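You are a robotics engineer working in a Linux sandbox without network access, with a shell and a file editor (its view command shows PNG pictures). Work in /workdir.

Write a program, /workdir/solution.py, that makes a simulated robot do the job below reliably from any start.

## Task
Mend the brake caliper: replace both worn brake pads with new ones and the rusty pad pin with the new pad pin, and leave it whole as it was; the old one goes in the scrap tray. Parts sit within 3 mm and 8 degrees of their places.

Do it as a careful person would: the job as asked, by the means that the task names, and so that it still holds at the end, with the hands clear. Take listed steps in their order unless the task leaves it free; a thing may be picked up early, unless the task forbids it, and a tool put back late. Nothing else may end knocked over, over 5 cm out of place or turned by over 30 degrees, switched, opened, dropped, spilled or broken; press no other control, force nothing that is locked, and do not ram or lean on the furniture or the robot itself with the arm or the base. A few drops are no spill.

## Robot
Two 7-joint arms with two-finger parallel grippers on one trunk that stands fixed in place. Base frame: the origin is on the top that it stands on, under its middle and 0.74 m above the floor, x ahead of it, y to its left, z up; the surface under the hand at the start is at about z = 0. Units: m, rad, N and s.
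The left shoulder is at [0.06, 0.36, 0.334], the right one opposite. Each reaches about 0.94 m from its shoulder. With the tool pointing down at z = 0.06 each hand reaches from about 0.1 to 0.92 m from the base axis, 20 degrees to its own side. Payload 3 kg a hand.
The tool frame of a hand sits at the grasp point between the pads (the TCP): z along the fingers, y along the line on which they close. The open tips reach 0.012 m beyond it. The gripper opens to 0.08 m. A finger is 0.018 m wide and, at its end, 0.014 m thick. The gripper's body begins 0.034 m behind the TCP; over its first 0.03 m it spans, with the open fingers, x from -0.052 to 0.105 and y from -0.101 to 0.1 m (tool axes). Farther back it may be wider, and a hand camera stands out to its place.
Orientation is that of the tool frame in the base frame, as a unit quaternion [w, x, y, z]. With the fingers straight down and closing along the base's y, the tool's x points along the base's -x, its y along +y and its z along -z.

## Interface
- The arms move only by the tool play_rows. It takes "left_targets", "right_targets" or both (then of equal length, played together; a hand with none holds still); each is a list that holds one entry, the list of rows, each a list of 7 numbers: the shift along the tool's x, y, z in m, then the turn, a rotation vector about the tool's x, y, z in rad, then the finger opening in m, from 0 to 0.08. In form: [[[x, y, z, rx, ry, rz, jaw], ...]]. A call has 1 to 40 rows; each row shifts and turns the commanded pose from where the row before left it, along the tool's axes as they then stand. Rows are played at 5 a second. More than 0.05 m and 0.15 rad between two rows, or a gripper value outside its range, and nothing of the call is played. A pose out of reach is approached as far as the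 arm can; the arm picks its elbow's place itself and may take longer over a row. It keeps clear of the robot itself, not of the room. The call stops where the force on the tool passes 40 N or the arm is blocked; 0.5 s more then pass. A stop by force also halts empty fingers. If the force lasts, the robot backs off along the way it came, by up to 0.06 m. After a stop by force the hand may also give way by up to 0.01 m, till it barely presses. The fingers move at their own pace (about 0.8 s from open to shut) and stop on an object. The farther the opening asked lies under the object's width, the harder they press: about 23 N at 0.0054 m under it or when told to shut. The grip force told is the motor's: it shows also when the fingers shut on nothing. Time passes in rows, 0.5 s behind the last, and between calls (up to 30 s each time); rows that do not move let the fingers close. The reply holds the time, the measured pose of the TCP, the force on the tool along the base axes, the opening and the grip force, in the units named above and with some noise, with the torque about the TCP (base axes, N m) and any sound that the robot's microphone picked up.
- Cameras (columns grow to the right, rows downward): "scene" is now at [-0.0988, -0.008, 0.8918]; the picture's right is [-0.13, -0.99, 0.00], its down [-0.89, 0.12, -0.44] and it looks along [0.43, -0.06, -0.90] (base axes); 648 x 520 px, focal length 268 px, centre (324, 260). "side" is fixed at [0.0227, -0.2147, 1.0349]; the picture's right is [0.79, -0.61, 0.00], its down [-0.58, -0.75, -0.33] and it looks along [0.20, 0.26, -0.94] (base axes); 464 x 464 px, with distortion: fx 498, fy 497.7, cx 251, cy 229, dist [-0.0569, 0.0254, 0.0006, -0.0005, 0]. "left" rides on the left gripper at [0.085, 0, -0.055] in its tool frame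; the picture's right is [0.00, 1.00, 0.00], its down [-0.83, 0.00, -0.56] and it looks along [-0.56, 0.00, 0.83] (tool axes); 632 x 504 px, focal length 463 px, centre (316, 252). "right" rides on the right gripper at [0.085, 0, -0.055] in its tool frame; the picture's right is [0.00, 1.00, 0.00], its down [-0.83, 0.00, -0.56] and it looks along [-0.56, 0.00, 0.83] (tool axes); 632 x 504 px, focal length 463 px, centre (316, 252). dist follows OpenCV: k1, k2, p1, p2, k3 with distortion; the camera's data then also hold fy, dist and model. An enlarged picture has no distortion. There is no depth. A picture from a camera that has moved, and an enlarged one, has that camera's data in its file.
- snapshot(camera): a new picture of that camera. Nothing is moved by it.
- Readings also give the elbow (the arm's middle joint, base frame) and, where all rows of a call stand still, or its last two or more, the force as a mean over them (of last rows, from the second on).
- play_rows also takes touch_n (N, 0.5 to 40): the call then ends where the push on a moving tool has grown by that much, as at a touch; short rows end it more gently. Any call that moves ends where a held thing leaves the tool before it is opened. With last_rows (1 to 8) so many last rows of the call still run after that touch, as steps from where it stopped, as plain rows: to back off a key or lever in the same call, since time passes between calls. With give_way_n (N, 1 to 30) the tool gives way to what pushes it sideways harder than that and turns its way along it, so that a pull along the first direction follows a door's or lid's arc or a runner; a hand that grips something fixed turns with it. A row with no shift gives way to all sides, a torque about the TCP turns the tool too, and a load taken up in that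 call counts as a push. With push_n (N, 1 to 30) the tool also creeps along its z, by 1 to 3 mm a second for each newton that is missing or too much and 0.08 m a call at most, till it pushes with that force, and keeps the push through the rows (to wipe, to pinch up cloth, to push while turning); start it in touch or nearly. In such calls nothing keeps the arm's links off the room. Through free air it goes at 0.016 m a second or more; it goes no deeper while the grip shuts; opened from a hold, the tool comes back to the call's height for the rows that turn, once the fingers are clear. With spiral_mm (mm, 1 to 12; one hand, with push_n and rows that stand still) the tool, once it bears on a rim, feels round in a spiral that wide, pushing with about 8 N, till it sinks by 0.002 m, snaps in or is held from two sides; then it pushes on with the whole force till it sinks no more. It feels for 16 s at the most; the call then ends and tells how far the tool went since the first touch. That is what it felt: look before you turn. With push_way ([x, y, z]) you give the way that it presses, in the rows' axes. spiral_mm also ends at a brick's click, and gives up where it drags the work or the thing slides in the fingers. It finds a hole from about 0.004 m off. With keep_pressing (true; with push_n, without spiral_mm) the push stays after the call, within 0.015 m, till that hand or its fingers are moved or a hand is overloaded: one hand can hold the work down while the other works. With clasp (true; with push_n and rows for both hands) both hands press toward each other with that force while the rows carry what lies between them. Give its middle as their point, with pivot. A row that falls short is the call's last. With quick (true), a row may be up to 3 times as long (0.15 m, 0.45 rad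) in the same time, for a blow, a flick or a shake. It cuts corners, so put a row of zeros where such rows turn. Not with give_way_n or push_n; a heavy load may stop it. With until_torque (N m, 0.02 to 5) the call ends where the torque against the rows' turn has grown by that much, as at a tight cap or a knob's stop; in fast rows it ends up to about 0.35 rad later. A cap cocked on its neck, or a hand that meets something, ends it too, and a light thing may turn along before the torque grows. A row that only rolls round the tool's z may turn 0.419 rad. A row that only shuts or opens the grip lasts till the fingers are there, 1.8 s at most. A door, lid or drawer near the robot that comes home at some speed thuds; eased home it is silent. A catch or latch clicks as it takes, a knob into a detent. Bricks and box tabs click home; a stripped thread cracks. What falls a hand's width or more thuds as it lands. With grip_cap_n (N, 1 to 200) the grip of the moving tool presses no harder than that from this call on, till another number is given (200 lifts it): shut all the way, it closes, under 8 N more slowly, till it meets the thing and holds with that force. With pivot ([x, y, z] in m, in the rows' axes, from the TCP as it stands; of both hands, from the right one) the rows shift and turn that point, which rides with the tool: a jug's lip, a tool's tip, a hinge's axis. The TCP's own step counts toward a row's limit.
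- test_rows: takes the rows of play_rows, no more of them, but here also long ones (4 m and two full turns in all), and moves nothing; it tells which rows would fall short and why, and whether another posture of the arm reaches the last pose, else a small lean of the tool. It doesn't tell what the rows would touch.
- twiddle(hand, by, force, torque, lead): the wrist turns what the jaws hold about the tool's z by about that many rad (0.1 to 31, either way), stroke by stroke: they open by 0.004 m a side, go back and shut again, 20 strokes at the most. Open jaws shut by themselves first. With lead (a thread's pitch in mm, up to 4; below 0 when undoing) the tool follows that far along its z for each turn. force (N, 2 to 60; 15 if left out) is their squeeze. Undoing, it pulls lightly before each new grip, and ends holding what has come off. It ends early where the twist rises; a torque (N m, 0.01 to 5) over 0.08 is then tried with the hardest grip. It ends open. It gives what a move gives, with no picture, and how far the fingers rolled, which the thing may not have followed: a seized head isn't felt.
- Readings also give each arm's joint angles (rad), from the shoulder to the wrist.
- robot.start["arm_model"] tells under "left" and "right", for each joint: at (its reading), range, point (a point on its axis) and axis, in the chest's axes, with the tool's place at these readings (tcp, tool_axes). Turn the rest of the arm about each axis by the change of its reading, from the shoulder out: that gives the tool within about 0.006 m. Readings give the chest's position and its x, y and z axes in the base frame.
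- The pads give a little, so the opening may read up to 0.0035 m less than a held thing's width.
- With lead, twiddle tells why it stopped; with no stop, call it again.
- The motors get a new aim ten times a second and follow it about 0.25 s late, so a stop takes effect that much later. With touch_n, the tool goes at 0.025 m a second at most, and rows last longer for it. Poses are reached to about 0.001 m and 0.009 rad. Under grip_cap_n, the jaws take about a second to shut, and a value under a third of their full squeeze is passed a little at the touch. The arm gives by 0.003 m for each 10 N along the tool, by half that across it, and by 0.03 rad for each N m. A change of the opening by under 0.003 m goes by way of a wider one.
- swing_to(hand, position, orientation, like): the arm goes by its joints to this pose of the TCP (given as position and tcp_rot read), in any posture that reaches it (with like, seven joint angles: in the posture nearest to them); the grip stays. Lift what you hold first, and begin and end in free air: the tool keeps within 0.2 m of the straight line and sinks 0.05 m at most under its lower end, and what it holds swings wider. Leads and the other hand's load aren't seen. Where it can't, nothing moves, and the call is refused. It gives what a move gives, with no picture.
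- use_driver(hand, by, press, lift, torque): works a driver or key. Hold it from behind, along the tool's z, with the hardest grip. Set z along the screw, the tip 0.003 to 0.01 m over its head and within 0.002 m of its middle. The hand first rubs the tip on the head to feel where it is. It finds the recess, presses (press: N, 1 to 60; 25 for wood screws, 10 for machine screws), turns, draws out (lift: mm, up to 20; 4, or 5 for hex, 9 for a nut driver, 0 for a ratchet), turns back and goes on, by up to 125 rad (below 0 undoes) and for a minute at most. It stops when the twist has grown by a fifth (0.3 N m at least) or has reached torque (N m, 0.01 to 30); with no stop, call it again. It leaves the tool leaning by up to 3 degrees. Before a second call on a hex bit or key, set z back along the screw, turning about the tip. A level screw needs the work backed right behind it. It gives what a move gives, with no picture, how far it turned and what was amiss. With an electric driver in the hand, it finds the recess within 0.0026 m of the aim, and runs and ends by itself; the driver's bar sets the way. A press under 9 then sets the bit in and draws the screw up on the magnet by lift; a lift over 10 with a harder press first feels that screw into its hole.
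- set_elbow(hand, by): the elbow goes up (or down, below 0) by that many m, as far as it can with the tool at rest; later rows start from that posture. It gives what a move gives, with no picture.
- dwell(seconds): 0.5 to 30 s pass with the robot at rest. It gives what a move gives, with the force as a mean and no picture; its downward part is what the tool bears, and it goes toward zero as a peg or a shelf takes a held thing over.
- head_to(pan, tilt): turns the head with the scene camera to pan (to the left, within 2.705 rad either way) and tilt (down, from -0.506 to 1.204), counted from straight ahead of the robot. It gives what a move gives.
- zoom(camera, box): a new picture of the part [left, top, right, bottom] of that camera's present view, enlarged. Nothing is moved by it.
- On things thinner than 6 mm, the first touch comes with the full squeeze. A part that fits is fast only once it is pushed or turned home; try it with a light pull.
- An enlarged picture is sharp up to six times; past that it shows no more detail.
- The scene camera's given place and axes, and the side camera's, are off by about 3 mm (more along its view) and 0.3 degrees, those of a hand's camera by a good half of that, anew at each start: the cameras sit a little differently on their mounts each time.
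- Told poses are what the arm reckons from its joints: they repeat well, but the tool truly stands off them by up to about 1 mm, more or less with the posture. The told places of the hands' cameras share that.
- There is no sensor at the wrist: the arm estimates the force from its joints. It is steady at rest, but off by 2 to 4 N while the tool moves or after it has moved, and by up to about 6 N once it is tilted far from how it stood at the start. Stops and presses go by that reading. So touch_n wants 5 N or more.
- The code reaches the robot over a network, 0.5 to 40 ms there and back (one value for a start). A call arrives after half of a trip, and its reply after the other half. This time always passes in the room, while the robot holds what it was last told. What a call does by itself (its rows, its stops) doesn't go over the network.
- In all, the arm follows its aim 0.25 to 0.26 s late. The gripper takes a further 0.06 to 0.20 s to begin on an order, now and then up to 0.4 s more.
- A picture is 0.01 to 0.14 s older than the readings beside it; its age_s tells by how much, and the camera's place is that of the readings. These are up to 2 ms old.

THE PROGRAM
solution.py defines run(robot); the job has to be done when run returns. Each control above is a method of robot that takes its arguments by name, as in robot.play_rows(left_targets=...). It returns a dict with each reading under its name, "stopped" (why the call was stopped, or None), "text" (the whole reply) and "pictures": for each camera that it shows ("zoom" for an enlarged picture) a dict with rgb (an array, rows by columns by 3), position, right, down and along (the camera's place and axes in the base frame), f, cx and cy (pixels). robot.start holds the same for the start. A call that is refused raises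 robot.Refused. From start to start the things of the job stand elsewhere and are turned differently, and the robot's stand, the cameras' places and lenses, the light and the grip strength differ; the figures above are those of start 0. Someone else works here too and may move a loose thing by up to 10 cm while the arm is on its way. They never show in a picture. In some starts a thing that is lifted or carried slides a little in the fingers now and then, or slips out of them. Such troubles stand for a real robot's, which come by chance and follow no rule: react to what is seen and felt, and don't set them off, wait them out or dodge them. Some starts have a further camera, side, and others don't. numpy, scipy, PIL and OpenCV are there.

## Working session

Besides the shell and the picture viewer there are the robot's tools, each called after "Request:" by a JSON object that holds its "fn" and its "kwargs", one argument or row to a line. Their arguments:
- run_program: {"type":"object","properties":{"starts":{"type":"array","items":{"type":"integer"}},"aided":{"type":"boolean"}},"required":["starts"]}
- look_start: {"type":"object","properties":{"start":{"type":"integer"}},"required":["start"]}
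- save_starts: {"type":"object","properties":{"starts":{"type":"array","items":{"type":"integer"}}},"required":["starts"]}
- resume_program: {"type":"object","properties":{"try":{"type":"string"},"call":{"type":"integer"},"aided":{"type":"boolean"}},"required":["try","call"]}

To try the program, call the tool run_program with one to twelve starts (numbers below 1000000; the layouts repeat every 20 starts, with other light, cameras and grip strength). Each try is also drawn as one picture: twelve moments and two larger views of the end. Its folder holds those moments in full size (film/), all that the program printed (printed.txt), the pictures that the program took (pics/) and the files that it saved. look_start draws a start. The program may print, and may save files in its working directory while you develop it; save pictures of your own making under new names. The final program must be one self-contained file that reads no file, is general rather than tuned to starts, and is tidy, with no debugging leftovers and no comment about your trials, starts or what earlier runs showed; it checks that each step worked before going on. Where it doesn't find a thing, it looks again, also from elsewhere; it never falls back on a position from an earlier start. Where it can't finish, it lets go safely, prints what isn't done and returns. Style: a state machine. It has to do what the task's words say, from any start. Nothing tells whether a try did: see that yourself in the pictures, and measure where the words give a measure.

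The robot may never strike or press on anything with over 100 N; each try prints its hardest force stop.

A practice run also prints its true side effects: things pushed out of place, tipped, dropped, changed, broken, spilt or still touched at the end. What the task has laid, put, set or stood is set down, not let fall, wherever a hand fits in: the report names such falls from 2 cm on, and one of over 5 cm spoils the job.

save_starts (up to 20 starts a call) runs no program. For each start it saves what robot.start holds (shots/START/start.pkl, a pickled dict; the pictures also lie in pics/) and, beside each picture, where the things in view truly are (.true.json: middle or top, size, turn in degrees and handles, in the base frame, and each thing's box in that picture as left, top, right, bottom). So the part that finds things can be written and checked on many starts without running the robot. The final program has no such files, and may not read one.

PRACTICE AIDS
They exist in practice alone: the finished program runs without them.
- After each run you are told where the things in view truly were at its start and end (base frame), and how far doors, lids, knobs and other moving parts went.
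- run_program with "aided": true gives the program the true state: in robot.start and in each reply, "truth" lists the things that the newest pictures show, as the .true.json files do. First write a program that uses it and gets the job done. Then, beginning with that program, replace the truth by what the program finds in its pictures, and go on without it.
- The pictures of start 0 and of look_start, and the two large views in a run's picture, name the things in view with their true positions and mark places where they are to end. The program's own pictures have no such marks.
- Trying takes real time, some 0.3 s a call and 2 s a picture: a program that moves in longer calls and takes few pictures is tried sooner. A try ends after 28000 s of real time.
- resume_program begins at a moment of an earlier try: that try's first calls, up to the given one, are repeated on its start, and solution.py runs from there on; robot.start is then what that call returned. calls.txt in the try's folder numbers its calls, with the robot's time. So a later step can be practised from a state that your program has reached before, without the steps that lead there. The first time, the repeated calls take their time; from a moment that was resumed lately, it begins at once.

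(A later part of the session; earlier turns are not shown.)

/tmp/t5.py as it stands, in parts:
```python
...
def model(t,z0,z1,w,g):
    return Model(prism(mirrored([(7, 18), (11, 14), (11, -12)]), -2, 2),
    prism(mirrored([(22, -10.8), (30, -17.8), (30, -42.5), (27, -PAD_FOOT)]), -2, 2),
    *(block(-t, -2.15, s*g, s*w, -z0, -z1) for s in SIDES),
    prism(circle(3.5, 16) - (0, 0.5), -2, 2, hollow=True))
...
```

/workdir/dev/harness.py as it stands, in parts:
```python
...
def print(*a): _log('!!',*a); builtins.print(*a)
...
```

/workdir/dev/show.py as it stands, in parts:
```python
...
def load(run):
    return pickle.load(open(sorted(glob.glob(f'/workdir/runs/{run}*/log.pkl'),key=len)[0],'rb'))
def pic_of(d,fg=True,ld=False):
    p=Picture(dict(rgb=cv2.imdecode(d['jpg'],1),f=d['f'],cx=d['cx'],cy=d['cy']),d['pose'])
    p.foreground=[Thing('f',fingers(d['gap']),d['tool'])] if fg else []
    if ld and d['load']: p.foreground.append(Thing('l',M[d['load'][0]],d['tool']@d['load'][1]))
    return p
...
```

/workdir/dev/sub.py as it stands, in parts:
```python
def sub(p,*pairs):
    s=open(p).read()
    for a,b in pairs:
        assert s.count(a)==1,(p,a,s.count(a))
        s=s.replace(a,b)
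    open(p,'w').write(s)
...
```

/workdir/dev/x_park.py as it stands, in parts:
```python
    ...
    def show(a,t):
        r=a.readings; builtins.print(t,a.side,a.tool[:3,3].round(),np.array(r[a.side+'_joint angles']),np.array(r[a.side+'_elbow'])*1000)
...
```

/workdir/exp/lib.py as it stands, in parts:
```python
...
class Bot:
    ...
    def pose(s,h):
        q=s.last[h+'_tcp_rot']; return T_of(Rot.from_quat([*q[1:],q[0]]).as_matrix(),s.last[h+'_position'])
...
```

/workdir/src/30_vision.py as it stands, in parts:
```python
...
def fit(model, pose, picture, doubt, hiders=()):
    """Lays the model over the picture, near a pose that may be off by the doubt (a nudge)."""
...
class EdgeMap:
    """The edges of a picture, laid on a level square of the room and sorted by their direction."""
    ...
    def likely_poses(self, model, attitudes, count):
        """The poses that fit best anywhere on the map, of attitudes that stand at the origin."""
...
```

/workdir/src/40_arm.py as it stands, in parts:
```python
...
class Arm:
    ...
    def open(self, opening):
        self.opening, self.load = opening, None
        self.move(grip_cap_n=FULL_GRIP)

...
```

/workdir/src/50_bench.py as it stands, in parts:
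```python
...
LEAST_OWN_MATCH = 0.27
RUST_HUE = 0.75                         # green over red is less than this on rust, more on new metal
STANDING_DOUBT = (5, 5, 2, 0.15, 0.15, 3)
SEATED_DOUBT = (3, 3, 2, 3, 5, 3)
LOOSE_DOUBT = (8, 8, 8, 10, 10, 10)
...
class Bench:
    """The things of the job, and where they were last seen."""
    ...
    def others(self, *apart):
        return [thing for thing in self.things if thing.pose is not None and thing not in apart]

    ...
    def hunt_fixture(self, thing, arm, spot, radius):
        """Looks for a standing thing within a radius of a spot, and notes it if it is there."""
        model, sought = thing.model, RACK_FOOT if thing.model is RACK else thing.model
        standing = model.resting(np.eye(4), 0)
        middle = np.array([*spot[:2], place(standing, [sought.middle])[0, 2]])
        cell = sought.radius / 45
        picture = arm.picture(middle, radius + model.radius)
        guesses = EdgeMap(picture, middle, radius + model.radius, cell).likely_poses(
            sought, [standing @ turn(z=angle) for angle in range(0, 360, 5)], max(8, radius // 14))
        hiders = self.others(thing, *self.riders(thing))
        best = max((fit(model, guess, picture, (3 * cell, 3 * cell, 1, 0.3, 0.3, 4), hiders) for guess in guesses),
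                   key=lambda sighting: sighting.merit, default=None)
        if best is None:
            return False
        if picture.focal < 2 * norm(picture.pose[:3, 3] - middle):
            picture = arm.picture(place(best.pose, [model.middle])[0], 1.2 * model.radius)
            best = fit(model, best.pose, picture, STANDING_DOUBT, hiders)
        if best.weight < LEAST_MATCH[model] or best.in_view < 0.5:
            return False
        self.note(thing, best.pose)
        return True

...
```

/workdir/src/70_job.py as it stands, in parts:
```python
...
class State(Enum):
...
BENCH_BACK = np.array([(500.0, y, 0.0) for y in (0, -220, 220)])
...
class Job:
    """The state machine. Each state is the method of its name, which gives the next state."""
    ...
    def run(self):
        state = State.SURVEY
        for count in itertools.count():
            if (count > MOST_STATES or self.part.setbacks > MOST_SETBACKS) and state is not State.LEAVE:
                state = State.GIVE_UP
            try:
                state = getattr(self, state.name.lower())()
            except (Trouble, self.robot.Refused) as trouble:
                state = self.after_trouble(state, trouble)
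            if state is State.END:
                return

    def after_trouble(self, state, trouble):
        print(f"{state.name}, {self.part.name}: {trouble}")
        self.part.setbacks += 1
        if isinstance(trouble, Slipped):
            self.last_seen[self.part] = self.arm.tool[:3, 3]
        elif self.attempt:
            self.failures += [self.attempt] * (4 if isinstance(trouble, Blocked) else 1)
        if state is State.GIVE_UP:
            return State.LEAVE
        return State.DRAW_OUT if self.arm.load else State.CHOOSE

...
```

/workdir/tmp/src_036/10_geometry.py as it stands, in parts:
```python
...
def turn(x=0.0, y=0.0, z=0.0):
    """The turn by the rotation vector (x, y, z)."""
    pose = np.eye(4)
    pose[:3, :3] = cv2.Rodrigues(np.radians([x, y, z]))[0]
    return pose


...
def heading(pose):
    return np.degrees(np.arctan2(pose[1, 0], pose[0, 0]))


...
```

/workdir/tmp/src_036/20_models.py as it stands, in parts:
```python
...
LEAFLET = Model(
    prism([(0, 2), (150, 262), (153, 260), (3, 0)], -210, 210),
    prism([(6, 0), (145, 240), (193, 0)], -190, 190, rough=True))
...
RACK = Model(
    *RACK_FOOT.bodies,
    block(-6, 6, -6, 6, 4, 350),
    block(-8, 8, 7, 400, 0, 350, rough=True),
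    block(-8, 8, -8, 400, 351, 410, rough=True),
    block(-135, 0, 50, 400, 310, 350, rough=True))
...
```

```bash
cd /workdir; cat dev/harness.py dev/x_drop.py dev/mk.sh dev/ev.sh dev/lg.sh; cat dev/mc.py; ls runs/037_start7 runs/037_start7/film
```

```text
# ======================= development harness =======================
import pickle, time, traceback, builtins
np.set_printoptions(precision=1, suppress=True, linewidth=220)
_LOG=[]; _PICS=[]; _FITS=[]; _ST={'t':0,'truth':None,'calls':0}
_NAMES={id(v):k for k,v in dict(PAD=PAD,PIN=PIN,CALIPER=CALIPER,HOLDER=HOLDER,TRAY=TRAY,LEAFLET=LEAFLET,RACK=RACK).items()}
def _log(*a): _LOG.append(' '.join(str(x) for x in a))
def print(*a): _log('!!',*a); builtins.print(*a)
def _six(a,b): return np.r_[(inv(a)@b)[:3,3],rotation_between(a,b)]
_picture=Arm.picture
def _pic(self,*a,**k):
    p=_picture(self,*a,**k); p.index=len(_PICS)
    job=_ST['job']
    _PICS.append(dict(jpg=cv2.imencode('.png',p.rgb,[cv2.IMWRITE_PNG_COMPRESSION,1])[1],f=p.focal,cx=p.centre[0]+.5,cy=p.centre[1]+.5,white=self.white,pose=p.pose,tool=self.tool,gap=self.gap,side=self.side,tag=_ST.get('state'),truth=_ST['truth'],
        load=self.load and (_NAMES[id(self.load.model)],self.load.pose),bench=[None if t.pose is None else t.pose.copy() for t in job.bench.things]))
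    return p
Arm.picture=_pic
_fit=fit
def fit(model,pose,picture,doubt,hiders=()):
    s=_fit(model,pose,picture,doubt,hiders); pictures=[picture]
    _FITS.append((_NAMES.get(id(model),'fingers'),[p.index for p in pictures],pose,s.pose,s.match,s.in_view,s.weight,doubt))
    return s
def _true(part):
    t=_ST['truth'] or []; t=t if isinstance(t,list) else t.get('things',[])
    k=[w for w in ('rusty','worn','new pad','new pin') if w in part.name][0]; k={'new pad':'new brake','new pin':'new pad pin'}.get(k,k)
    return ' true '+str([[round(1000*c) for c in x['centre']] for x in t if k in x['name']])
def _wrap(cls,name,label):
    f=getattr(cls,name)
    def g(self,*a,**k):
        n=len(_FITS); t=time.process_time(); r=f(self,*a,**k)
        fs=[x for x in _FITS[n:] if (r and x[3] is r[0].pose if name=='hunt_part' else x[1]==_FITS[-1][1])]
        if fs:
            b=max(fs,key=lambda x:x[6]); _log('   ',name,label(self,a),b[0],'->',bool(r),f'w {b[6]:.2f} m {b[4]:.2f} v {b[5]:.2f} pic',b[1],'d',_six(b[2],b[3]),'at',b[3][:3,3],f'cpu {time.process_time()-t:.1f}')
        else: _log('   ',name,label(self,a),'->',bool(r))
        return r
    setattr(cls,name,g)
for _n in ('confirm','hunt_fixture','hunt_part'):
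    if hasattr(Bench,_n): _wrap(Bench,_n,lambda s,a:a[0].name)
_wrap(Job,'find_part',lambda s,a:a[0].name+_true(a[0])); _wrap(Job,'see_load',lambda s,a:str(_six(DOWN,s.arm.load.pose))); _wrap(Arm,'calibrate',lambda s,a:s.side)
_best=Job.best_plan
def _bp(self,plans,*sur):
    t=time.process_time(); n=_ST.get('tests',0)
    try: p=_best(self,plans,*sur)
    except NoRoom: _log('    no plan; tests',_ST.get('tests',0)-n,f'cpu {time.process_time()-t:.1f}'); raise
    T=p.tools[-1]; _log('    plan',p.arm.side,f'cost {p.cost:.1f}+{p.hindrance(self.bench):.1f} at',T[:3,3],f'head {heading(T):.0f} slant {slant(T):.0f} roll {p.arm.posture(T)[1]:.0f} strain {p.strain(self.bench,p.route):.1f} route {p.route.cost:.1f} step {norm(p.sidestep):.0f}','grip',p.grip and (p.grip.width,p.grip.cost,p.grip.proper),'onward',bool(p.onward),'tests',_ST.get('tests',0)-n,f'cpu {time.process_time()-t:.1f}')
    return p
Job.best_plan=_bp
def _state(name):
    f=getattr(Job,name)
    def g(self):
        _ST['state']=name
        if name!='choose': _log(f"[{_ST['t']:.0f}s call {_ST['calls']}]",name.upper(),self.part.name)
        return f(self)
    setattr(Job,name,g)
for _s in State:
    if _s is not State.END: _state(_s.name.lower())
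class _Robot:
    def __init__(s,r):
        s.r=r; s.start=dict(r.start); s.Refused=r.Refused; s.start['pictures']=dict(s.start.get('pictures') or {})
        for h in ('left','right'):
            if h not in s.start['pictures']: s.start['pictures'][h]=r.snapshot(camera=h)['pictures'][h]
    def __getattr__(s,n):
        f=getattr(s.r,n)
        def g(**k):
            _ST['calls']+=1
            if _ST['calls']>1100: raise RuntimeError('too many calls')
            if n=='play_rows' and _INJECT:
                r=_inject(s,k)
                if r is not None: return r
            r=f(**k)
            if r.get('truth'): _ST['truth']=r['truth']
            if n=='test_rows':
                _ST['tests']=_ST.get('tests',0)+1
                if 'fall short' in r['text']: _log('       x',r['text'][:170].replace('\n',' '))
            if n=='swing_to':
                d=np.array(r[k['hand']+'_joint angles'])-k['like']
                if np.abs(d).max()>0.25 or r['stopped']: _log('       swing',k['hand'],k['like'][0],'off',d,r['stopped'])
            if n=='play_rows':
                _ST['t']=r['t']; h='left' if 'left_targets' in k else 'right'
                x=[l for l in r['text'].split('\n') if not l.startswith(('t:','left_','right_','chest','head','right joints','left joints','stops so far'))]
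                F=np.array(r[h+'_contact_force'])
                if x or norm(F)>6.5 or 'touch_n' in k or ('grip_cap_n' in k and _ST.get('state') not in ('draw_out','survey')):
                    _log('      ',h[0],r['t'],{a:b for a,b in k.items() if 'targets' not in a},'p',np.array(r[h+'_position'])*1000,'F',F,'gap',round(r[h+'_finger_gap']*1000,1),r[h+'_grasp_force'],[y[:150] if 'as much as' not in y else 'TOUCH' for y in x])
            return r
        return g
_INJECT=None
def run(robot):
    job=_ST['job']=Job(_Robot(robot))
    if '_prepare' in globals(): _prepare(job,robot)
    try: job.run()
    except Exception: print(traceback.format_exc())
    open('log.txt','w').write('\n'.join(_LOG)+'\n'); pickle.dump((_PICS,_FITS),open('log.pkl','wb'))
# drops injected for stress tests
_INJECT=True
_DR={}
def _prepare(job,robot):
    seed=int(robot.start['pictures']['left']['rgb'].astype(np.int64).sum())//20000+int(1e4*robot.start['left_position'][0])
    rng=np.random.default_rng(seed)
    for k in rng.choice(6,_NDROPS,replace=False,p=_PROB):
        _DR[job.bench.parts[k]]=dict(at=rng.uniform(25,130) if rng.random()<.5 else rng.uniform(130,600),done=0.0)
def _inject(s,k):
    job=_ST['job']; d=_DR.get(job.part)
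    if not d or not job.arm.load or 'touch_n' in k or 'grip_cap_n' in k: return None
    key=[a for a in k if 'targets' in a][0]; rows=k[key][0]
    for i,row in enumerate(rows):
        d['done']+=1000*norm(row[:3])
        if d['done']>d['at']:
            del _DR[job.part]
            s.r.play_rows(**{key:[rows[:i+1]]})
            s.r.play_rows(**{key:[[[0]*6+[min(job.arm.gap/1000+.005,.08)]]]})
            r=s.r.play_rows(**{key:[[[0]*7]]})
            _log('   DROP at',np.array(r[key[:-8]+'_position'])*1000,r[key[:-8]+'_finger_gap'])
            return r
_NDROPS=3; _PROB=np.array([2,1,1,2,2,2])/10
#!/bin/sh
cd /workdir && cat src/*.py dev/harness.py "$@" > solution.py && python3 -c "import solution"
#!/bin/sh
# ev.sh RUN [n]: the events of a run
grep -E "DROP|!!|find_part|SET_ASIDE|Error" /workdir/runs/$1/log.txt | sed -e 's/np.float64//g; s/  */ /g; s/ d \[[^]]*\]//; s/the //g; s/find_part //; s/-> //' | cut -c1-170 | head -${2:-30}
#!/bin/sh
# lg.sh run 'from-pattern' nlines
sed -n "/$2/,\$p" /workdir/runs/$1/log.txt | head -${3:-40} | sed -e 's/np.float64//g; s/the holder of the new parts //; s/the caliper //; s/the scrap tray //; s/way \[0. 0. 1.\] //; s/grip None onward False //; s/  */ /g; s/\[ /[/g; s/{.grip_cap_n.: 200.0}/G/; s/-> //; s/ cpu 0\.[01]$//' | cut -c1-${4:-200}
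exec(open('/workdir/dev/show.py').read().split("if __name__")[0])
class R: start=pickle.load(open('/workdir/shots/0/start.pkl','rb'))
arms=[Arm(R,'right'),Arm(R,'left')]
for a in arms: a.aim=a.ready; a.parked=True
def bench_of(s,done=0):
    b=Bench(); t=truth_of(s)
    b.caliper.pose,b.holder.pose,b.tray.pose,b.obstacles[0].pose=t['caliper'],t['holder'],t['tray'],t['leaflet']
    b.obstacles[1].pose=shift(t['caliper'][0,3]+258,t['caliper'][1,3]+274)
    for k,p in enumerate(b.parts):
        p.pose=p.source.pose@p.berth if k>=done else (b.caliper.pose@p.seats[min(k-3,len(p.seats)-1)] if p.seats else None)
    return b
def best(b,plans,*more):
    return next(cheapest(plans,lambda p:p.hindrance(b),lambda p:p.rehearse(b),*more),(np.inf,None))
def picks(b,part,sk=False): return pickings(arms,b,part,GRIPS[part.model]+[skewed(g,part,a) for g in GRIPS[part.model] for a in SKEWS if sk])
def desc(c,p): return 'NONE' if p is None else f'{p.arm.side[0]}{c:.1f}/s{slant(p.tools[0]):.0f}'+f'w{p.width:.0f}'+('+' if p.onward else '')+f'/k{p.strain(B,p.route):.1f}'*('B' in globals())
def why(b,p,label=''):
    tools=np.array([p.tools[-1], *(backed(p.tools[0], back, p.sidestep) for back in (0, 12, 30, 60, 100, 150, 210, 290))])
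    def worst(pts,lim):
        pts=np.array(pts); n=pts.shape[1]; pts=pts.reshape(-1,3)
        r=[(t.model.gaps(place(inv(t.pose),pts),lim),t.name) for t in b.others()]+[(pts[:,2],'    table'),(PARKED_ARM.gaps(place(inv(p.arm.neighbour.pose),pts),lim),'    neigh')]
        g,nm=min(r,key=lambda x:x[0].min()); i=g.argmin()
        return f'{g.min():.0f} {nm[4:12]}@{i//n}.{i%n} {pts[i].round()}'
    h=p.arm.linkage.follow(READY_ANGLES,[p.arm.ready]+p.arm.route(p.arm.ready,p.visit()[0],300)+p.visit())
    print(label,p.arm.side[0],f'c{p.cost:.1f} h{p.hindrance(b):.1f} slant {slant(p.tools[0]):.0f} z',p.tools[0][:3,2],f'roll {p.arm.posture(p.tools[0])[1]:.0f}','F',worst(place(tools,finger_skin(p.width+6)),5),'H',worst(place(tools,HAND_SKIN),20),'B',None if h is None else (worst([p.arm.linkage.bones(q) for q in h],90),np.abs(h[:,None]-p.arm.linkage.limits).min((0,1))))
def bench_at(d):
    b=Bench()
    for t,p in zip(b.things,d['bench']): t.pose=p
    return b
runs/037_start7:
calls.txt
film
film.png
log.pkl
log.txt
pics
printed.txt
solution.py

runs/037_start7/film:
00_0s.png
01_41s.png
02_79s.png
03_118s.png
04_167s.png
05_238s.png
06_303s.png
07_436s.png
08_611s.png
09_759s.png
10_888s.png
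11_1011s.png
```

```bash
cd /workdir; sed -i 's/^RUST_HUE = 0.75 /RUST_HUE = 0.8  /' src/50_bench.py; grep -n RUST_HUE src/50_bench.py; sed -n 480,500p runs/037_start7/calls.txt | cut -c1-400
```

```text
8:RUST_HUE = 0.8                          # green over red is less than this on rust, more on new metal
178:        return not hues or (np.median(hues) > RUST_HUE) == bool(part.seats)
480 594.0 s zoom
481 594.2 s zoom
482 594.3 s zoom
483 594.6 s test_rows
484 599.9 s play_rows
485 600.6 s play_rows
486 601.3 s play_rows
487 601.4 s zoom
488 604.0 s test_rows
489 610.6 s play_rows
490 613.4 s play_rows
491 615.9 s play_rows
492 625.9 s play_rows
493 630.3 s swing_to
494 634.0 s swing_to
495 634.0 s test_rows
496 639.6 s play_rows
497 642.3 s play_rows
498 643.0 s play_rows
499 643.0 s zoom
500 644.2 s play_rows
```

View /workdir/runs/037_start7/film/08_611s.png

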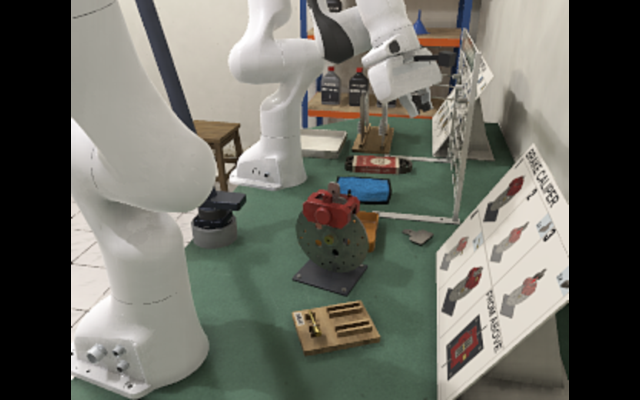

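```bash
cd /workdir; grep -n "call 4[5-9][0-9]\]" runs/037_start7/log.txt | head; dev/lg.sh 037_start7 'call 48[0-9]\]' 30 260
```

```text
241:[578s call 457] SEARCH the first new pad
250:[601s call 483] APPROACH the first new pad
255:[616s call 487] APPROACH the first new pad
258:[643s call 495] GRASP the first new pad
262:[649s call 499] DRAW_OUT the first new pad
[601s call 483] APPROACH the first new pad
 plan left cost 10.0+3.9 at [433.4 100.7 15.8] head -29 slant 30 roll 24 strain 0.0 route 0.3 step 0 grip (22.0, (1.05), True) onward True tests 1 cpu 2.5
 l 613.4 {} p [433.7 102.5 121.6] F [2. -1.7 1.3] gap 35.9 0.0 ['the left forearm leant on something, up to 86 N', 'stopped in row 11 (left hand): the arm was blocked (forearm on something outside); the commanded pose is now the measured one']
 l 615.9 {} p [433.5 101.1 300.5] F [1.3 -1.1 0.4] gap 35.9 0.0 ['the left forearm leant on something, up to 15 N']
!! APPROACH, the first new pad: the left arm was stopped: stopped in row 11 (left hand): the arm was blocked (forearm on something outside); the commanded pose is now the measured one
[616s call 487] APPROACH the first new pad
 plan right cost 12.7+2.8 at [433.4 100.7 20.1] head -29 slant 30 roll 16 strain 0.0 route 0.3 step 0 grip (22.0, (2.125), True) onward True tests 1 cpu 2.7
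 confirm the first new pad PAD True w 0.75 m 0.75 v 1.00 pic [144] d [0.2 -1.1 1.5 -0.4 -0.8 0.1] at [437.8 96.9 7.3]
[643s call 495] GRASP the first new pad
 r 646.9 {'touch_n': 12.0} p [430.8 100.5 24.2] F [-0.6 0.8 2.3] gap 34.0 0.0 []
 r 648.2 {'touch_n': 12.0} p [430.7 100.6 20.2] F [-0.7 0.5 2. ] gap 34.0 0.0 []
 r 649.3 G p [430.7 100.6 20.3] F [-0.9 0.8 2.2] gap 21.5 20.6 []
[649s call 499] DRAW_OUT the first new pad
 r 652.1 {'touch_n': 30.0} p [430.5 100.5 59.8] F [-1.2 0.5 -0.1] gap 21.5 20.7 []
 see_load [0.8 0. -15.1 0. -60.9 0.6] PAD True w 0.73 m 0.73 v 0.97 pic [145] d [0.6 -0.3 -0.3 -0. -0.8 0.2] at [437.8 96.1 287.4]
[656s call 504] FIT_PAD the first new pad
 plan right cost 8.6+0.0 at [291.8 -69.3 202.6] head 74 slant 61 roll 148 strain 0.0 route 0.3 step 0 tests 1
 confirm CALIPER False w 0.17 m 0.28 v 0.18 pic [146] d [-5.7 4.4 0.7 0. -0. -0.5] at [291.6 -86.5 183.2]
 see_load [0.7 0. -15.4 -0.1 -59.7 0.7] PAD True w 0.75 m 0.75 v 0.97 pic [147] d [-0.3 -0. -0. -0. 1.2 0.3] at [289. -81.7 269.4]
 r 663.7 {} p [290.8 -70.6 252.6] F [-0.7 -3.1 8.4] gap 21.5 21.5 []
 r 664.4 {} p [290.9 -70.6 252.6] F [-0.5 -3.1 8.4] gap 21.5 20.8 []
 r 666.9 {'touch_n': 14.0} p [291.3 -71.6 237. ] F [0.4 -2. -2.3] gap 21.5 21.1 ['TOUCH']
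!! FIT_PAD, the first new pad: it caught on its way into the caliper
[667s call 513] DRAW_OUT the first new pad
 r 669.7 {'touch_n': 30.0} p [291. -72.4 277.1] F [0.4 -2.6 -2.5] gap 21.5 21.1 []
 see_load [-14.5 -0. -8.9 -0.1 -60.9 0.7] PAD True w 0.70 m 0.73 v 0.77 pic [148] d [5.6 -0. 16.9 0.3 28.8 -0.2] at [286.6 -86.5 308. ] cpu 0.2
[671s call 518] FIT_PAD the first new pad
 plan right cost 2.5+0.0 at [317.7 -145.4 318.8] head 120 slant 19 roll -129 strain 0.2 route 0.3 step 0 tests 1 cpu 0.4
 hunt_fixture CALIPER True w 0.50 m 0.50 v 1.00 pic [150] d [0.1 0. 0.3 -0. -0. -0. ] at [284.3 -89.9 182.2] cpu 0.9
 no plan; tests 0
```

```bash
cd /workdir; cat dev/show.py; grep -n "wire rack\|leaflet" runs/03[5-7]*/log.txt | cut -c1-220; python3 - <<'E'
import pickle,numpy as np,glob
np.set_printoptions(precision=2,suppress=True)
for r in sorted(glob.glob('/workdir/runs/03[5-7]*')):
    try: P,F=pickle.load(open(r+'/log.pkl','rb'))
    except Exception as e: print(r,e); continue
    b=P[-1]['bench']
    print(r[-11:],[None if x is None else (x[:3,3].round().tolist(),round(np.degrees(np.arctan2(x[1,0],x[0,0])),1),x[:3,2].round(3).tolist()) for x in b[1:4]])
E
```

```text
# usage: show.py run pic pic ...   draws the last fits of those pictures
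exec(open('/workdir/dev/common.py').read())
M=dict(PAD=PAD,PIN=PIN,CALIPER=CALIPER,HOLDER=HOLDER,TRAY=TRAY,LEAFLET=LEAFLET,RACK=RACK)
def load(run):
    return pickle.load(open(sorted(glob.glob(f'/workdir/runs/{run}*/log.pkl'),key=len)[0],'rb'))
def pic_of(d,fg=True,ld=False):
    p=Picture(dict(rgb=cv2.imdecode(d['jpg'],1),f=d['f'],cx=d['cx'],cy=d['cy']),d['pose'])
    p.foreground=[Thing('f',fingers(d['gap']),d['tool'])] if fg else []
    if ld and d['load']: p.foreground.append(Thing('l',M[d['load'][0]],d['tool']@d['load'][1]))
    return p
if __name__=='__main__':
    P,F=load(sys.argv[1]); ims=[]
    for a in sys.argv[2:]:
        raw=a.endswith('r'); i=int(a.rstrip('r'))
        d=P[i]; p=pic_of(d); fs=[f for f in F if i in f[1] and f[0] in M]
        best={}
        for f in fs:
            if f[0] not in best or f[6]>best[f[0]][6]: best[f[0]]=f
        ims.append(draw(p,[] if raw else [(M[n],f[3]) for n,f in best.items()],f"{i} {d['tag']} "+' '.join(f'{n} {f[6]:.2f}' for n,f in best.items())))
    cols=2 if len(ims)<=4 else 3
    while len(ims)%cols: ims.append(np.zeros_like(ims[0]))
    ims=[cv2.resize(i,ims[0].shape[1::-1]) for i in ims]
    out=np.vstack([np.hstack(ims[k:k+cols]) for k in range(0,len(ims),cols)])
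    if out.shape[1]>1500: out=cv2.resize(out,None,fx=1500/out.shape[1],fy=1500/out.shape[1],interpolation=cv2.INTER_AREA)
    cv2.imwrite('/workdir/dev/out.png',out)
runs/035_start0/log.txt:9:    hunt_fixture the leaflet LEAFLET -> True w 0.68 m 0.69 v 0.88 pic [10] d [ 0.  -0.   0.7 -0.   0.   0. ] at [ 352.7 -144.6    5.3] cpu 0.5
runs/035_start0/log.txt:11:    hunt_fixture the wire rack RACK -> True w 0.68 m 0.68 v 1.00 pic [12] d [ 0.6  0.9 -2.9 -0.1  0.1 -0. ] at [488.9 233.6  -4.3] cpu 1.0
runs/035_start18/log.txt:9:    hunt_fixture the leaflet LEAFLET -> True w 0.72 m 0.72 v 1.00 pic [10] d [-0.1 -0.1  0.5 -0.   0.   0. ] at [397.9 -62.    6. ] cpu 0.5
runs/035_start18/log.txt:11:    hunt_fixture the wire rack RACK -> True w 0.65 m 0.65 v 0.95 pic [12] d [ 0.4  1.  -2.6 -0.   0.1 -0. ] at [491.  283.5  -4.1] cpu 1.3
runs/035_start2/log.txt:9:    hunt_fixture the leaflet LEAFLET -> True w 0.70 m 0.70 v 1.00 pic [10] d [-0.  -0.1  0.4 -0.   0.   0. ] at [392.6 -31.4   6.3] cpu 0.5
runs/035_start2/log.txt:11:    hunt_fixture the wire rack RACK -> True w 0.67 m 0.68 v 0.97 pic [12] d [ 0.3  0.5 -1.3 -0.   0.1 -0. ] at [542.7 286.9  -1.9] cpu 1.3
runs/035_start3/log.txt:10:    hunt_fixture the leaflet LEAFLET -> True w 0.70 m 0.70 v 1.00 pic [10] d [-0.   0.   0.6 -0.   0.   0. ] at [386.5  -9.5   5.9] cpu 0.5
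runs/035_start3/log.txt:12:    hunt_fixture the wire rack RACK -> True w 0.64 m 0.66 v 0.80 pic [12] d [ 0.3  0.9 -2.  -0.   0.  -0. ] at [493.2 336.2  -3.5] cpu 0.8
runs/035_start4/log.txt:9:    hunt_fixture the leaflet LEAFLET -> True w 0.71 m 0.71 v 0.96 pic [10] d [-0.1 -0.   0.6 -0.   0.1  0. ] at [ 397.8 -123.     6.4] cpu 0.4
runs/035_start4/log.txt:11:    hunt_fixture the wire rack RACK -> True w 0.68 m 0.68 v 1.00 pic [12] d [ 0.5  0.5 -1.4 -0.1  0.1  0. ] at [543.2 234.7  -2.6] cpu 0.9
runs/035_start5/log.txt:9:    hunt_fixture the leaflet LEAFLET -> True w 0.76 m 0.76 v 0.96 pic [10] d [-0.  -0.   0.3  0.   0.   0. ] at [466.3 -23.2   6.6] cpu 0.5
runs/035_start5/log.txt:11:    hunt_fixture the wire rack RACK -> True w 0.64 m 0.65 v 0.94 pic [12] d [ 0.4  0.8 -2.  -0.   0.  -0. ] at [492.2 284.4  -2.7] cpu 1.0
runs/036_start1/log.txt:9:    hunt_fixture the leaflet LEAFLET -> True w 0.51 m 0.52 v 0.87 pic [10] d [ 0. -0.  0. -0. -0. -0.] at [ 480.6 -149.5    1.6] cpu 0.4
runs/036_start1/log.txt:11:    hunt_fixture the wire rack RACK -> True w 0.72 m 0.72 v 1.00 pic [12] d [ 0.3  0.3 -1.2 -0.   0.1 -0. ] at [542.6 180.   -1.7] cpu 1.2
runs/036_start11/log.txt:10:    hunt_fixture the leaflet LEAFLET -> True w 0.70 m 0.70 v 1.00 pic [10] d [ 0.1  0.1  0.4 -0.   0.   0. ] at [385.6 -39.1   5.9] cpu 0.4
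runs/036_start11/log.txt:12:    hunt_fixture the wire rack RACK -> True w 0.71 m 0.72 v 0.84 pic [12] d [ 0.3  0.7 -1.6 -0.   0.  -0. ] at [545.6 335.7  -3. ] cpu 0.9
runs/036_start6/log.txt:9:    hunt_fixture the leaflet LEAFLET -> True w 0.76 m 0.78 v 0.82 pic [10] d [ 0.  -0.   0.5  0.   0.1  0.1] at [ 466.  -164.2    6.1] cpu 0.4
runs/036_start6/log.txt:11:    hunt_fixture the wire rack RACK -> True w 0.72 m 0.72 v 1.00 pic [12] d [ 0.5  0.4 -0.9 -0.   0.  -0. ] at [543.1 186.   -0.9] cpu 1.1
runs/036_start7/log.txt:10:    hunt_fixture the leaflet LEAFLET -> True w 0.78 m 0.81 v 0.75 pic [10] d [-0.2 -0.   0.6  0.   0.1  0. ] at [ 490.6 -185.1    5.2] cpu 0.4
runs/036_start7/log.txt:12:    hunt_fixture the wire rack RACK -> True w 0.65 m 0.65 v 1.00 pic [12] d [ 0.  -0.   2.   0.1  0.1  0. ] at [561.4 197.9   2.4] cpu 0.7
runs/036_start8/log.txt:9:    hunt_fixture the leaflet LEAFLET -> True w 0.76 m 0.77 v 0.86 pic [10] d [-0.   0.   0.2  0.   0.   0. ] at [502.6 -36.5   5.4] cpu 0.4
runs/036_start8/log.txt:11:    hunt_fixture the wire rack RACK -> True w 0.70 m 0.73 v 0.80 pic [12] d [ 0.5  0.9 -2.2  0.   0.1 -0. ] at [542.8 336.3  -4. ] cpu 0.8
runs/036_start9/log.txt:9:    hunt_fixture the leaflet LEAFLET -> True w 0.74 m 0.74 v 1.00 pic [10] d [-0.1  0.   0.2  0.  -0.  -0. ] at [433.7  -9.    5.8] cpu 0.4
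runs/036_start9/log.txt:11:    hunt_fixture the wire rack RACK -> True w 0.71 m 0.72 v 0.84 pic [12] d [ 0.2  0.6 -1.7  0.   0.1 -0.1] at [542.3 332.3  -3.4] cpu 0.7
runs/037_start2/log.txt:10:    hunt_fixture the leaflet LEAFLET -> True w 0.70 m 0.70 v 1.00 pic [10] d [ 0.  -0.1  0.4 -0.   0.   0. ] at [392.9 -31.6   6.3] cpu 0.5
runs/037_start2/log.txt:12:    hunt_fixture the wire rack RACK -> True w 0.68 m 0.69 v 0.95 pic [12] d [ 0.3  0.6 -1.5 -0.   0.1  0. ] at [542.1 287.3  -2.1] cpu 1.0
runs/037_start7/log.txt:10:    hunt_fixture the leaflet LEAFLET -> True w 0.78 m 0.81 v 0.75 pic [10] d [-0.2 -0.   0.6  0.   0.1  0. ] at [ 491.3 -184.9    5.2] cpu 0.5
runs/037_start7/log.txt:12:    hunt_fixture the wire rack RACK -> True w 0.65 m 0.65 v 1.00 pic [12] d [ 0.2 -0.1  2.1  0.1  0.1 -0.1] at [562.1 197.8   2.3] cpu 1.0
runs/037_start8/log.txt:9:    hunt_fixture the leaflet LEAFLET -> True w 0.76 m 0.77 v 0.88 pic [10] d [ 0.  -0.1  0.2 -0.   0.   0. ] at [501.8 -36.5   4.7] cpu 0.5
runs/037_start8/log.txt:11:    hunt_fixture the wire rack RACK -> True w 0.70 m 0.72 v 0.80 pic [12] d [ 0.6  1.1 -2.3  0.   0.  -0. ] at [543.4 336.2  -3.9] cpu 0.7
runs/037_start9/log.txt:10:    hunt_fixture the leaflet LEAFLET -> True w 0.74 m 0.74 v 1.00 pic [10] d [-0.1 -0.1  0.2  0.  -0.  -0. ] at [433.5  -8.4   6.1] cpu 0.4
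runs/037_start9/log.txt:12:    hunt_fixture the wire rack RACK -> True w 0.70 m 0.72 v 0.85 pic [12] d [ 0.4  0.8 -2.   0.   0.  -0.1] at [541.2 332.8  -3.3] cpu 1.0
/035_start0 [([353.0, -145.0, 5.0], np.float64(-96.6), [0.008, 0.002, 1.0]), ([489.0, 234.0, -4.0], np.float64(0.2), [0.008, 0.006, 1.0]), ([235.0, -42.0, 182.0], np.float64(-104.8), [0.0, 0.0, 1.0])]
035_start18 [([398.0, -62.0, 6.0], np.float64(-86.5), [0.006, 0.002, 1.0]), ([491.0, 283.0, -4.0], np.float64(0.2), [0.003, 0.004, 1.0]), ([236.0, 10.0, 182.0], np.float64(-105.1), [0.0, 0.0, 1.0])]
/035_start2 [([393.0, -31.0, 6.0], np.float64(-84.6), [0.003, -0.002, 1.0]), ([543.0, 287.0, -2.0], np.float64(0.3), [0.004, 0.003, 1.0]), ([285.0, 10.0, 182.0], np.float64(-105.1), [0.0, 0.0, 1.0])]
/035_start3 [([387.0, -10.0, 6.0], np.float64(-86.5), [0.004, 0.0, 1.0]), ([493.0, 336.0, -3.0], np.float64(0.4), [-0.001, 0.002, 1.0]), ([235.0, 60.0, 183.0], np.float64(-104.8), [0.0, 0.0, 1.0])]
/035_start4 [([398.0, -123.0, 6.0], np.float64(-91.8), [0.004, 0.0, 1.0]), ([543.0, 235.0, -3.0], np.float64(0.2), [0.005, 0.007, 1.0]), ([284.0, -40.0, 182.0], np.float64(-104.9), [0.0, 0.0, 1.0])]
/035_start5 [([466.0, -23.0, 7.0], np.float64(-85.0), [0.004, 0.001, 1.0]), ([492.0, 284.0, -3.0], np.float64(-0.0), [0.0, 0.002, 1.0]), ([234.0, 9.0, 183.0], np.float64(-104.9), [0.0, 0.0, 1.0])]
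/036_start1 [([481.0, -150.0, 2.0], np.float64(-102.5), [0.019, -0.001, 1.0]), ([543.0, 180.0, -2.0], np.float64(0.1), [0.002, 0.008, 1.0]), ([285.0, -90.0, 181.0], np.float64(-105.1), [0.0, 0.0, 1.0])]
036_start11 [([386.0, -39.0, 6.0], np.float64(-95.6), [0.001, -0.0, 1.0]), ([546.0, 336.0, -3.0], np.float64(0.0), [-0.0, 0.002, 1.0]), ([285.0, 60.0, 182.0], np.float64(-105.1), [0.0, 0.0, 1.0])]
/036_start6 [([466.0, -164.0, 6.0], np.float64(-89.5), [0.003, -0.002, 1.0]), ([543.0, 186.0, -1.0], np.float64(0.2), [0.004, 0.002, 1.0]), ([285.0, -91.0, 182.0], np.float64(-105.1), [0.0, 0.0, 1.0])]
/036_start7 [([491.0, -185.0, 5.0], np.float64(-90.7), [0.002, 0.001, 1.0]), ([561.0, 198.0, 2.0], np.float64(-90.2), [-0.009, -0.006, 1.0]), ([286.0, -90.0, 182.0], np.float64(-104.9), [0.0, 0.0, 1.0])]
/036_start8 [([503.0, -36.0, 5.0], np.float64(-81.4), [0.002, 0.0, 1.0]), ([543.0, 336.0, -4.0], np.float64(0.2), [0.001, 0.001, 1.0]), ([284.0, 60.0, 183.0], np.float64(-105.0), [0.0, 0.0, 1.0])]
/036_start9 [([434.0, -9.0, 6.0], np.float64(-103.7), [0.007, 0.002, 1.0]), ([542.0, 332.0, -3.0], np.float64(-0.1), [-0.001, -0.0, 1.0]), ([284.0, 60.0, 182.0], np.float64(-104.9), [0.0, 0.0, 1.0])]
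/037_start2 [([393.0, -32.0, 6.0], np.float64(-84.4), [0.003, -0.002, 1.0]), ([542.0, 287.0, -2.0], np.float64(0.3), [0.005, 0.002, 1.0]), ([285.0, 9.0, 182.0], np.float64(-104.9), [0.0, 0.0, 1.0])]
/037_start7 [([491.0, -185.0, 5.0], np.float64(-90.7), [0.001, 0.001, 1.0]), ([562.0, 198.0, 2.0], np.float64(-90.1), [-0.009, -0.005, 1.0]), ([286.0, -91.0, 183.0], np.float64(-105.0), [0.0, 0.0, 1.0])]
/037_start8 [([502.0, -36.0, 5.0], np.float64(-81.4), [0.003, 0.0, 1.0]), ([543.0, 336.0, -4.0], np.float64(0.2), [0.001, 0.001, 1.0]), ([286.0, 61.0, 183.0], np.float64(-104.9), [0.0, 0.0, 1.0])]
/037_start9 [([433.0, -8.0, 6.0], np.float64(-103.5), [0.007, 0.001, 1.0]), ([541.0, 333.0, -3.0], np.float64(-0.0), [0.0, -0.001, 1.0]), ([285.0, 60.0, 182.0], np.float64(-105.1), [0.0, 0.0, 1.0])]
```

```bash
cd /workdir; dev/multi.sh "037_start7 11r 12" "036_start6 11r 12"; cat dev/multi.sh; cat dev/common.py
```

```text
#!/bin/sh
# multi.sh "RUN pic pic" "RUN pic" ... -> dev/out.png (pairs side by side, stacked)
cd /workdir; i=0
for a in "$@"; do python3 dev/show.py $a; cp dev/out.png tmp/m$i.png; i=$((i+1)); done
python3 - $i <<'P'
import cv2,sys,numpy as np
ims=[cv2.imread(f'tmp/m{k}.png') for k in range(int(sys.argv[1]))]
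T=[cv2.resize(im[y:y+504,x:x+632],(380,303),interpolation=cv2.INTER_AREA) for im in ims for y in range(0,im.shape[0],504) for x in range(0,im.shape[1],632) if im[y:y+504,x:x+632].max()>0]
while len(T)%4: T.append(T[0]*0)
cv2.imwrite('dev/out.png',np.vstack([np.hstack(T[k:k+4]) for k in range(0,len(T),4)]))
P
import glob,pickle,sys,time,json,os
for f in sorted(glob.glob('/workdir/src/*.py')): exec(compile(open(f).read(),f,'exec'))
sys.path.insert(0,'/workdir/tools'); from mont import mont
np.set_printoptions(precision=2,suppress=True,linewidth=200)
def mm(T):
    T=np.array(T,float).copy(); T[:3,3]*=1000; return T
def six(a,b):
    return np.r_[(inv(a)@b)[:3,3],rotation_between(a,b)]
def draw(pic,items,text='',scale=1,hiders=()):
    im=cv2.cvtColor(pic.rgb,cv2.COLOR_RGB2BGR)
    if scale!=1: im=cv2.resize(im,None,fx=scale,fy=scale,interpolation=cv2.INTER_CUBIC)
    cols=[(0,255,255),(255,0,255),(255,255,0),(0,255,0),(0,0,255),(255,255,255),(255,0,0)]
    for k,(model,pose) in enumerate(items):
        pts,_=model.outline((inv(pose)@pic.pose)[:3,3],model.radius/30)
        if not len(pts): continue
        P=place(pose,pts); P=P[pic.shows(P,hiders)]
        for u,v in (pic.pixels(P)+.5)*scale-.5: cv2.circle(im,(int(round(u*16)),int(round(v*16))),12,cols[k%7],-1,cv2.LINE_AA,4)
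    cv2.putText(im,text,(5,18),0,0.55,(0,0,0),3); cv2.putText(im,text,(5,18),0,0.55,(0,255,255),1)
    return im
def mount_of(start,h='right'):
    d=pickle.load(open(f'/workdir/shots/{start}/start.pkl','rb'))
    pose=fit(fingers(80),np.eye(4),Picture(d['pictures'][h],CAMERA_MOUNT),(6,4,6,.1,.1,.1)).pose
    return inv(pose)@CAMERA_MOUNT
def truth_of(start):
    T={}
    for f in glob.glob(f'/workdir/shots/{start%20}/pics/*.true.json'):
        t=json.load(open(f))['things']
        if len(t)>len(T): T=t
    g=lambda n:[t for t in T if t['name']==n]
    c=np.mean([t['centre'] for t in g('worn brake pad')],0)*1000
    h=np.mean([t['centre'] for t in g('new brake pad')],0)*1000
    tr=g('scrap tray')[0]; l=g('brake leaflet')[0]
    return dict(caliper=shift(c[0],c[1],BORE_HEIGHT)@turn(z=-105),holder=shift(h[0],h[1])@turn(z=g('new brake pad')[0]['yaw'])@shift(y=-25),
        tray=shift(*np.array(tr['top'][:2])*1000)@turn(z=tr['yaw']),leaflet=shift(*np.array(l['centre'][:2])*1000)@turn(z=l['yaw'])@shift(y=-96.5))
```

View /workdir/dev/out.png

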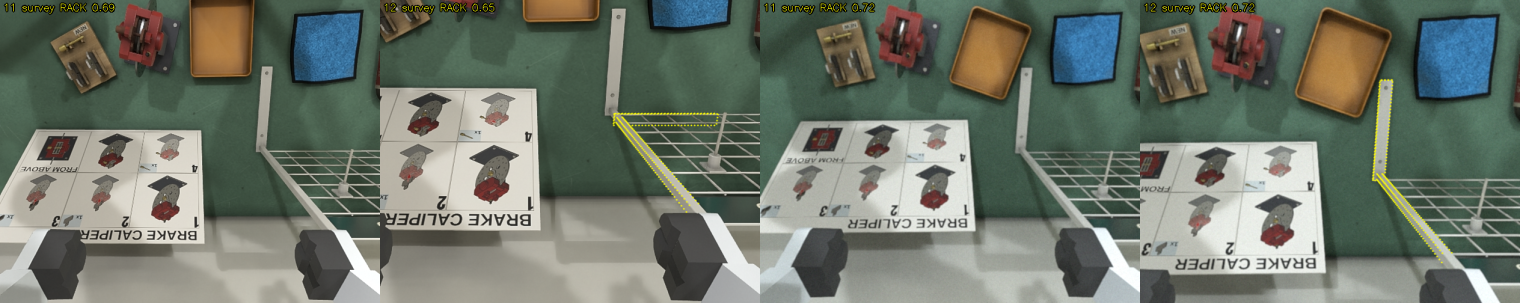

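```bash
cd /workdir/dev; cat sub.py; python3 - <<'E'
from sub import *
sub(B,
("""STANDING_DOUBT = (5, 5, 2, 0.15, 0.15, 3)
""","""HEADINGS = {LEAFLET: range(-140, -39, 5), RACK: range(-40, 41, 5)}      # these two face the robot
STANDING_DOUBT = (5, 5, 2, 0.15, 0.15, 3)
"""),
("""        guesses = EdgeMap(picture, middle, radius + model.radius, cell).likely_poses(
            sought, [standing @ turn(z=angle) for angle in range(0, 360, 5)], max(8, radius // 14))
""","""        ways = [standing @ turn(z=angle) for angle in HEADINGS.get(model, range(0, 360, 5))]
        guesses = EdgeMap(picture, middle, radius + model.radius, cell).likely_poses(sought, ways, max(8, radius // 14))
"""))
E
cat > rack.py <<'E'
exec(open('/workdir/dev/show.py').read().split("if __name__")[0])
for r in sorted(glob.glob('/workdir/runs/0[23]*/log.pkl')):
    P,F=pickle.load(open(r,'rb'))
    ids=sorted({f[1][0] for f in F if f[0]=='RACK'})
    if not ids or 'bench' not in P[0]: continue
    d=P[ids[0]]; b=Bench()
    if len(d['bench'])!=len(b.things): continue
    for t,p in zip(b.things,d['bench']): t.pose=p
    class A:
        def picture(s,*a): return pic_of(d)
    ok=b.hunt_fixture(b.obstacles[1],A(),BENCH_BACK[0],330)
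    p=b.obstacles[1].pose
    print(r.split('/')[3],ok,None if p is None else ((p[:2,3]-b.caliper.pose[:2,3]).round(),round(heading(p),1),round(fit(RACK,p,pic_of(d),STANDING_DOUBT,b.others(b.obstacles[1])).weight,2)))
E
python3 rack.py; awk 'length>120' ../src/*.py
```

```text
def sub(p,*pairs):
    s=open(p).read()
    for a,b in pairs:
        assert s.count(a)==1,(p,a,s.count(a))
        s=s.replace(a,b)
    open(p,'w').write(s)
def between(p,a,b,new):
    s=open(p).read(); i=s.index(a); j=s.index(b,i) if b else len(s); open(p,'w').write(s[:i]+new+s[j:])
A='/workdir/src/40_arm.py'; P='/workdir/src/60_plans.py'; J='/workdir/src/70_job.py'; B='/workdir/src/50_bench.py'; M='/workdir/src/20_models.py'; G='/workdir/src/10_geometry.py'; V='/workdir/src/30_vision.py'; H='/workdir/dev/harness.py'
020_start1 True (array([260., 272.]), np.float64(0.1), np.float64(0.69))
020_start12 True (array([257., 277.]), np.float64(0.3), np.float64(0.72))
020_start14 True (array([259., 276.]), np.float64(-0.1), np.float64(0.63))
020_start4 True (array([258., 275.]), np.float64(0.3), np.float64(0.75))
020_start5 True (array([257., 276.]), np.float64(0.0), np.float64(0.73))
020_start9 True (array([257., 273.]), np.float64(-0.1), np.float64(0.74))
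022_start1 True (array([259., 273.]), np.float64(0.2), np.float64(0.71))
022_start10 True (array([259., 274.]), np.float64(0.1), np.float64(0.7))
022_start11 True (array([259., 275.]), np.float64(0.1), np.float64(0.74))
022_start4 True (array([258., 275.]), np.float64(0.3), np.float64(0.75))
022_start5 True (array([256., 275.]), np.float64(0.0), np.float64(0.72))
022_start9 True (array([258., 273.]), np.float64(-0.1), np.float64(0.72))
029_start1 True (array([259., 272.]), np.float64(0.1), np.float64(0.71))
030_start10 True (array([260., 274.]), np.float64(0.1), np.float64(0.69))
030_start11 True (array([260., 275.]), np.float64(0.0), np.float64(0.75))
030_start12 True (array([257., 276.]), np.float64(0.2), np.float64(0.72))
030_start13 True (array([259., 274.]), np.float64(0.1), np.float64(0.69))
031_start14 True (array([259., 277.]), np.float64(-0.2), np.float64(0.62))
031_start15 True (array([258., 276.]), np.float64(0.2), np.float64(0.65))
031_start16 True (array([258., 274.]), np.float64(0.1), np.float64(0.73))
031_start17 True (array([261., 275.]), np.float64(0.1), np.float64(0.7))
031_start18 True (array([257., 275.]), np.float64(0.1), np.float64(0.7))
031_start19 True (array([259., 274.]), np.float64(0.1), np.float64(0.73))
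032_start15 True (array([258., 277.]), np.float64(0.3), np.float64(0.65))
032_start16 True (array([259., 275.]), np.float64(0.1), np.float64(0.73))
034_start15 True (array([258., 277.]), np.float64(0.3), np.float64(0.64))
034_start16 True (array([259., 275.]), np.float64(0.2), np.float64(0.73))
035_start0 True (array([257., 274.]), np.float64(0.2), np.float64(0.71))
035_start18 True (array([257., 275.]), np.float64(0.1), np.float64(0.68))
035_start2 True (array([258., 275.]), np.float64(0.3), np.float64(0.71))
035_start3 True (array([257., 277.]), np.float64(0.4), np.float64(0.67))
035_start4 True (array([259., 274.]), np.float64(0.1), np.float64(0.72))
035_start5 True (array([259., 275.]), np.float64(-0.0), np.float64(0.66))
036_start1 True (array([259., 272.]), np.float64(0.1), np.float64(0.72))
036_start11 True (array([260., 275.]), np.float64(-0.0), np.float64(0.75))
036_start6 True (array([258., 274.]), np.float64(0.2), np.float64(0.73))
036_start7 True (array([258., 274.]), np.float64(-0.0), np.float64(0.78))
036_start8 True (array([258., 276.]), np.float64(0.2), np.float64(0.74))
036_start9 True (array([259., 274.]), np.float64(-0.1), np.float64(0.73))
037_start2 True (array([258., 276.]), np.float64(0.3), np.float64(0.71))
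037_start7 True (array([259., 274.]), np.float64(-0.0), np.float64(0.78))
037_start8 True (array([258., 275.]), np.float64(0.2), np.float64(0.74))
037_start9 True (array([257., 274.]), np.float64(0.0), np.float64(0.75))
```

```bash
cd /workdir/dev; python3 - <<'E'
from sub import *
sub(J,("""            except (Trouble, self.robot.Refused) as trouble:
                state = self.after_trouble(state, trouble)
""","""            except Exception as trouble:    # whatever it is, the job ends with the hands empty and clear
                state = self.after_trouble(state, trouble)
"""),
("""        if state is State.GIVE_UP:
            return State.LEAVE
        return""","""        if state in (State.GIVE_UP, State.LEAVE):
            return State(state.value + 1)
        return"""))
sub(H,("raise RuntimeError('too many calls')","raise KeyboardInterrupt('too many calls')"),
("    except Exception: print(traceback.format_exc())","    except BaseException: print(traceback.format_exc())"),
("class _Robot:","""_after=Job.after_trouble
def _at(self,state,trouble):
    if not isinstance(trouble,Trouble): print('UNEXPECTED Error',traceback.format_exc())
    return _after(self,state,trouble)
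Job.after_trouble=_at
class _Robot:"""))
E
cd ..; dev/mk.sh; df -h /workdir | tail -1
```

```text
/dev/vda        252G  9.6G   72G  12% /
```

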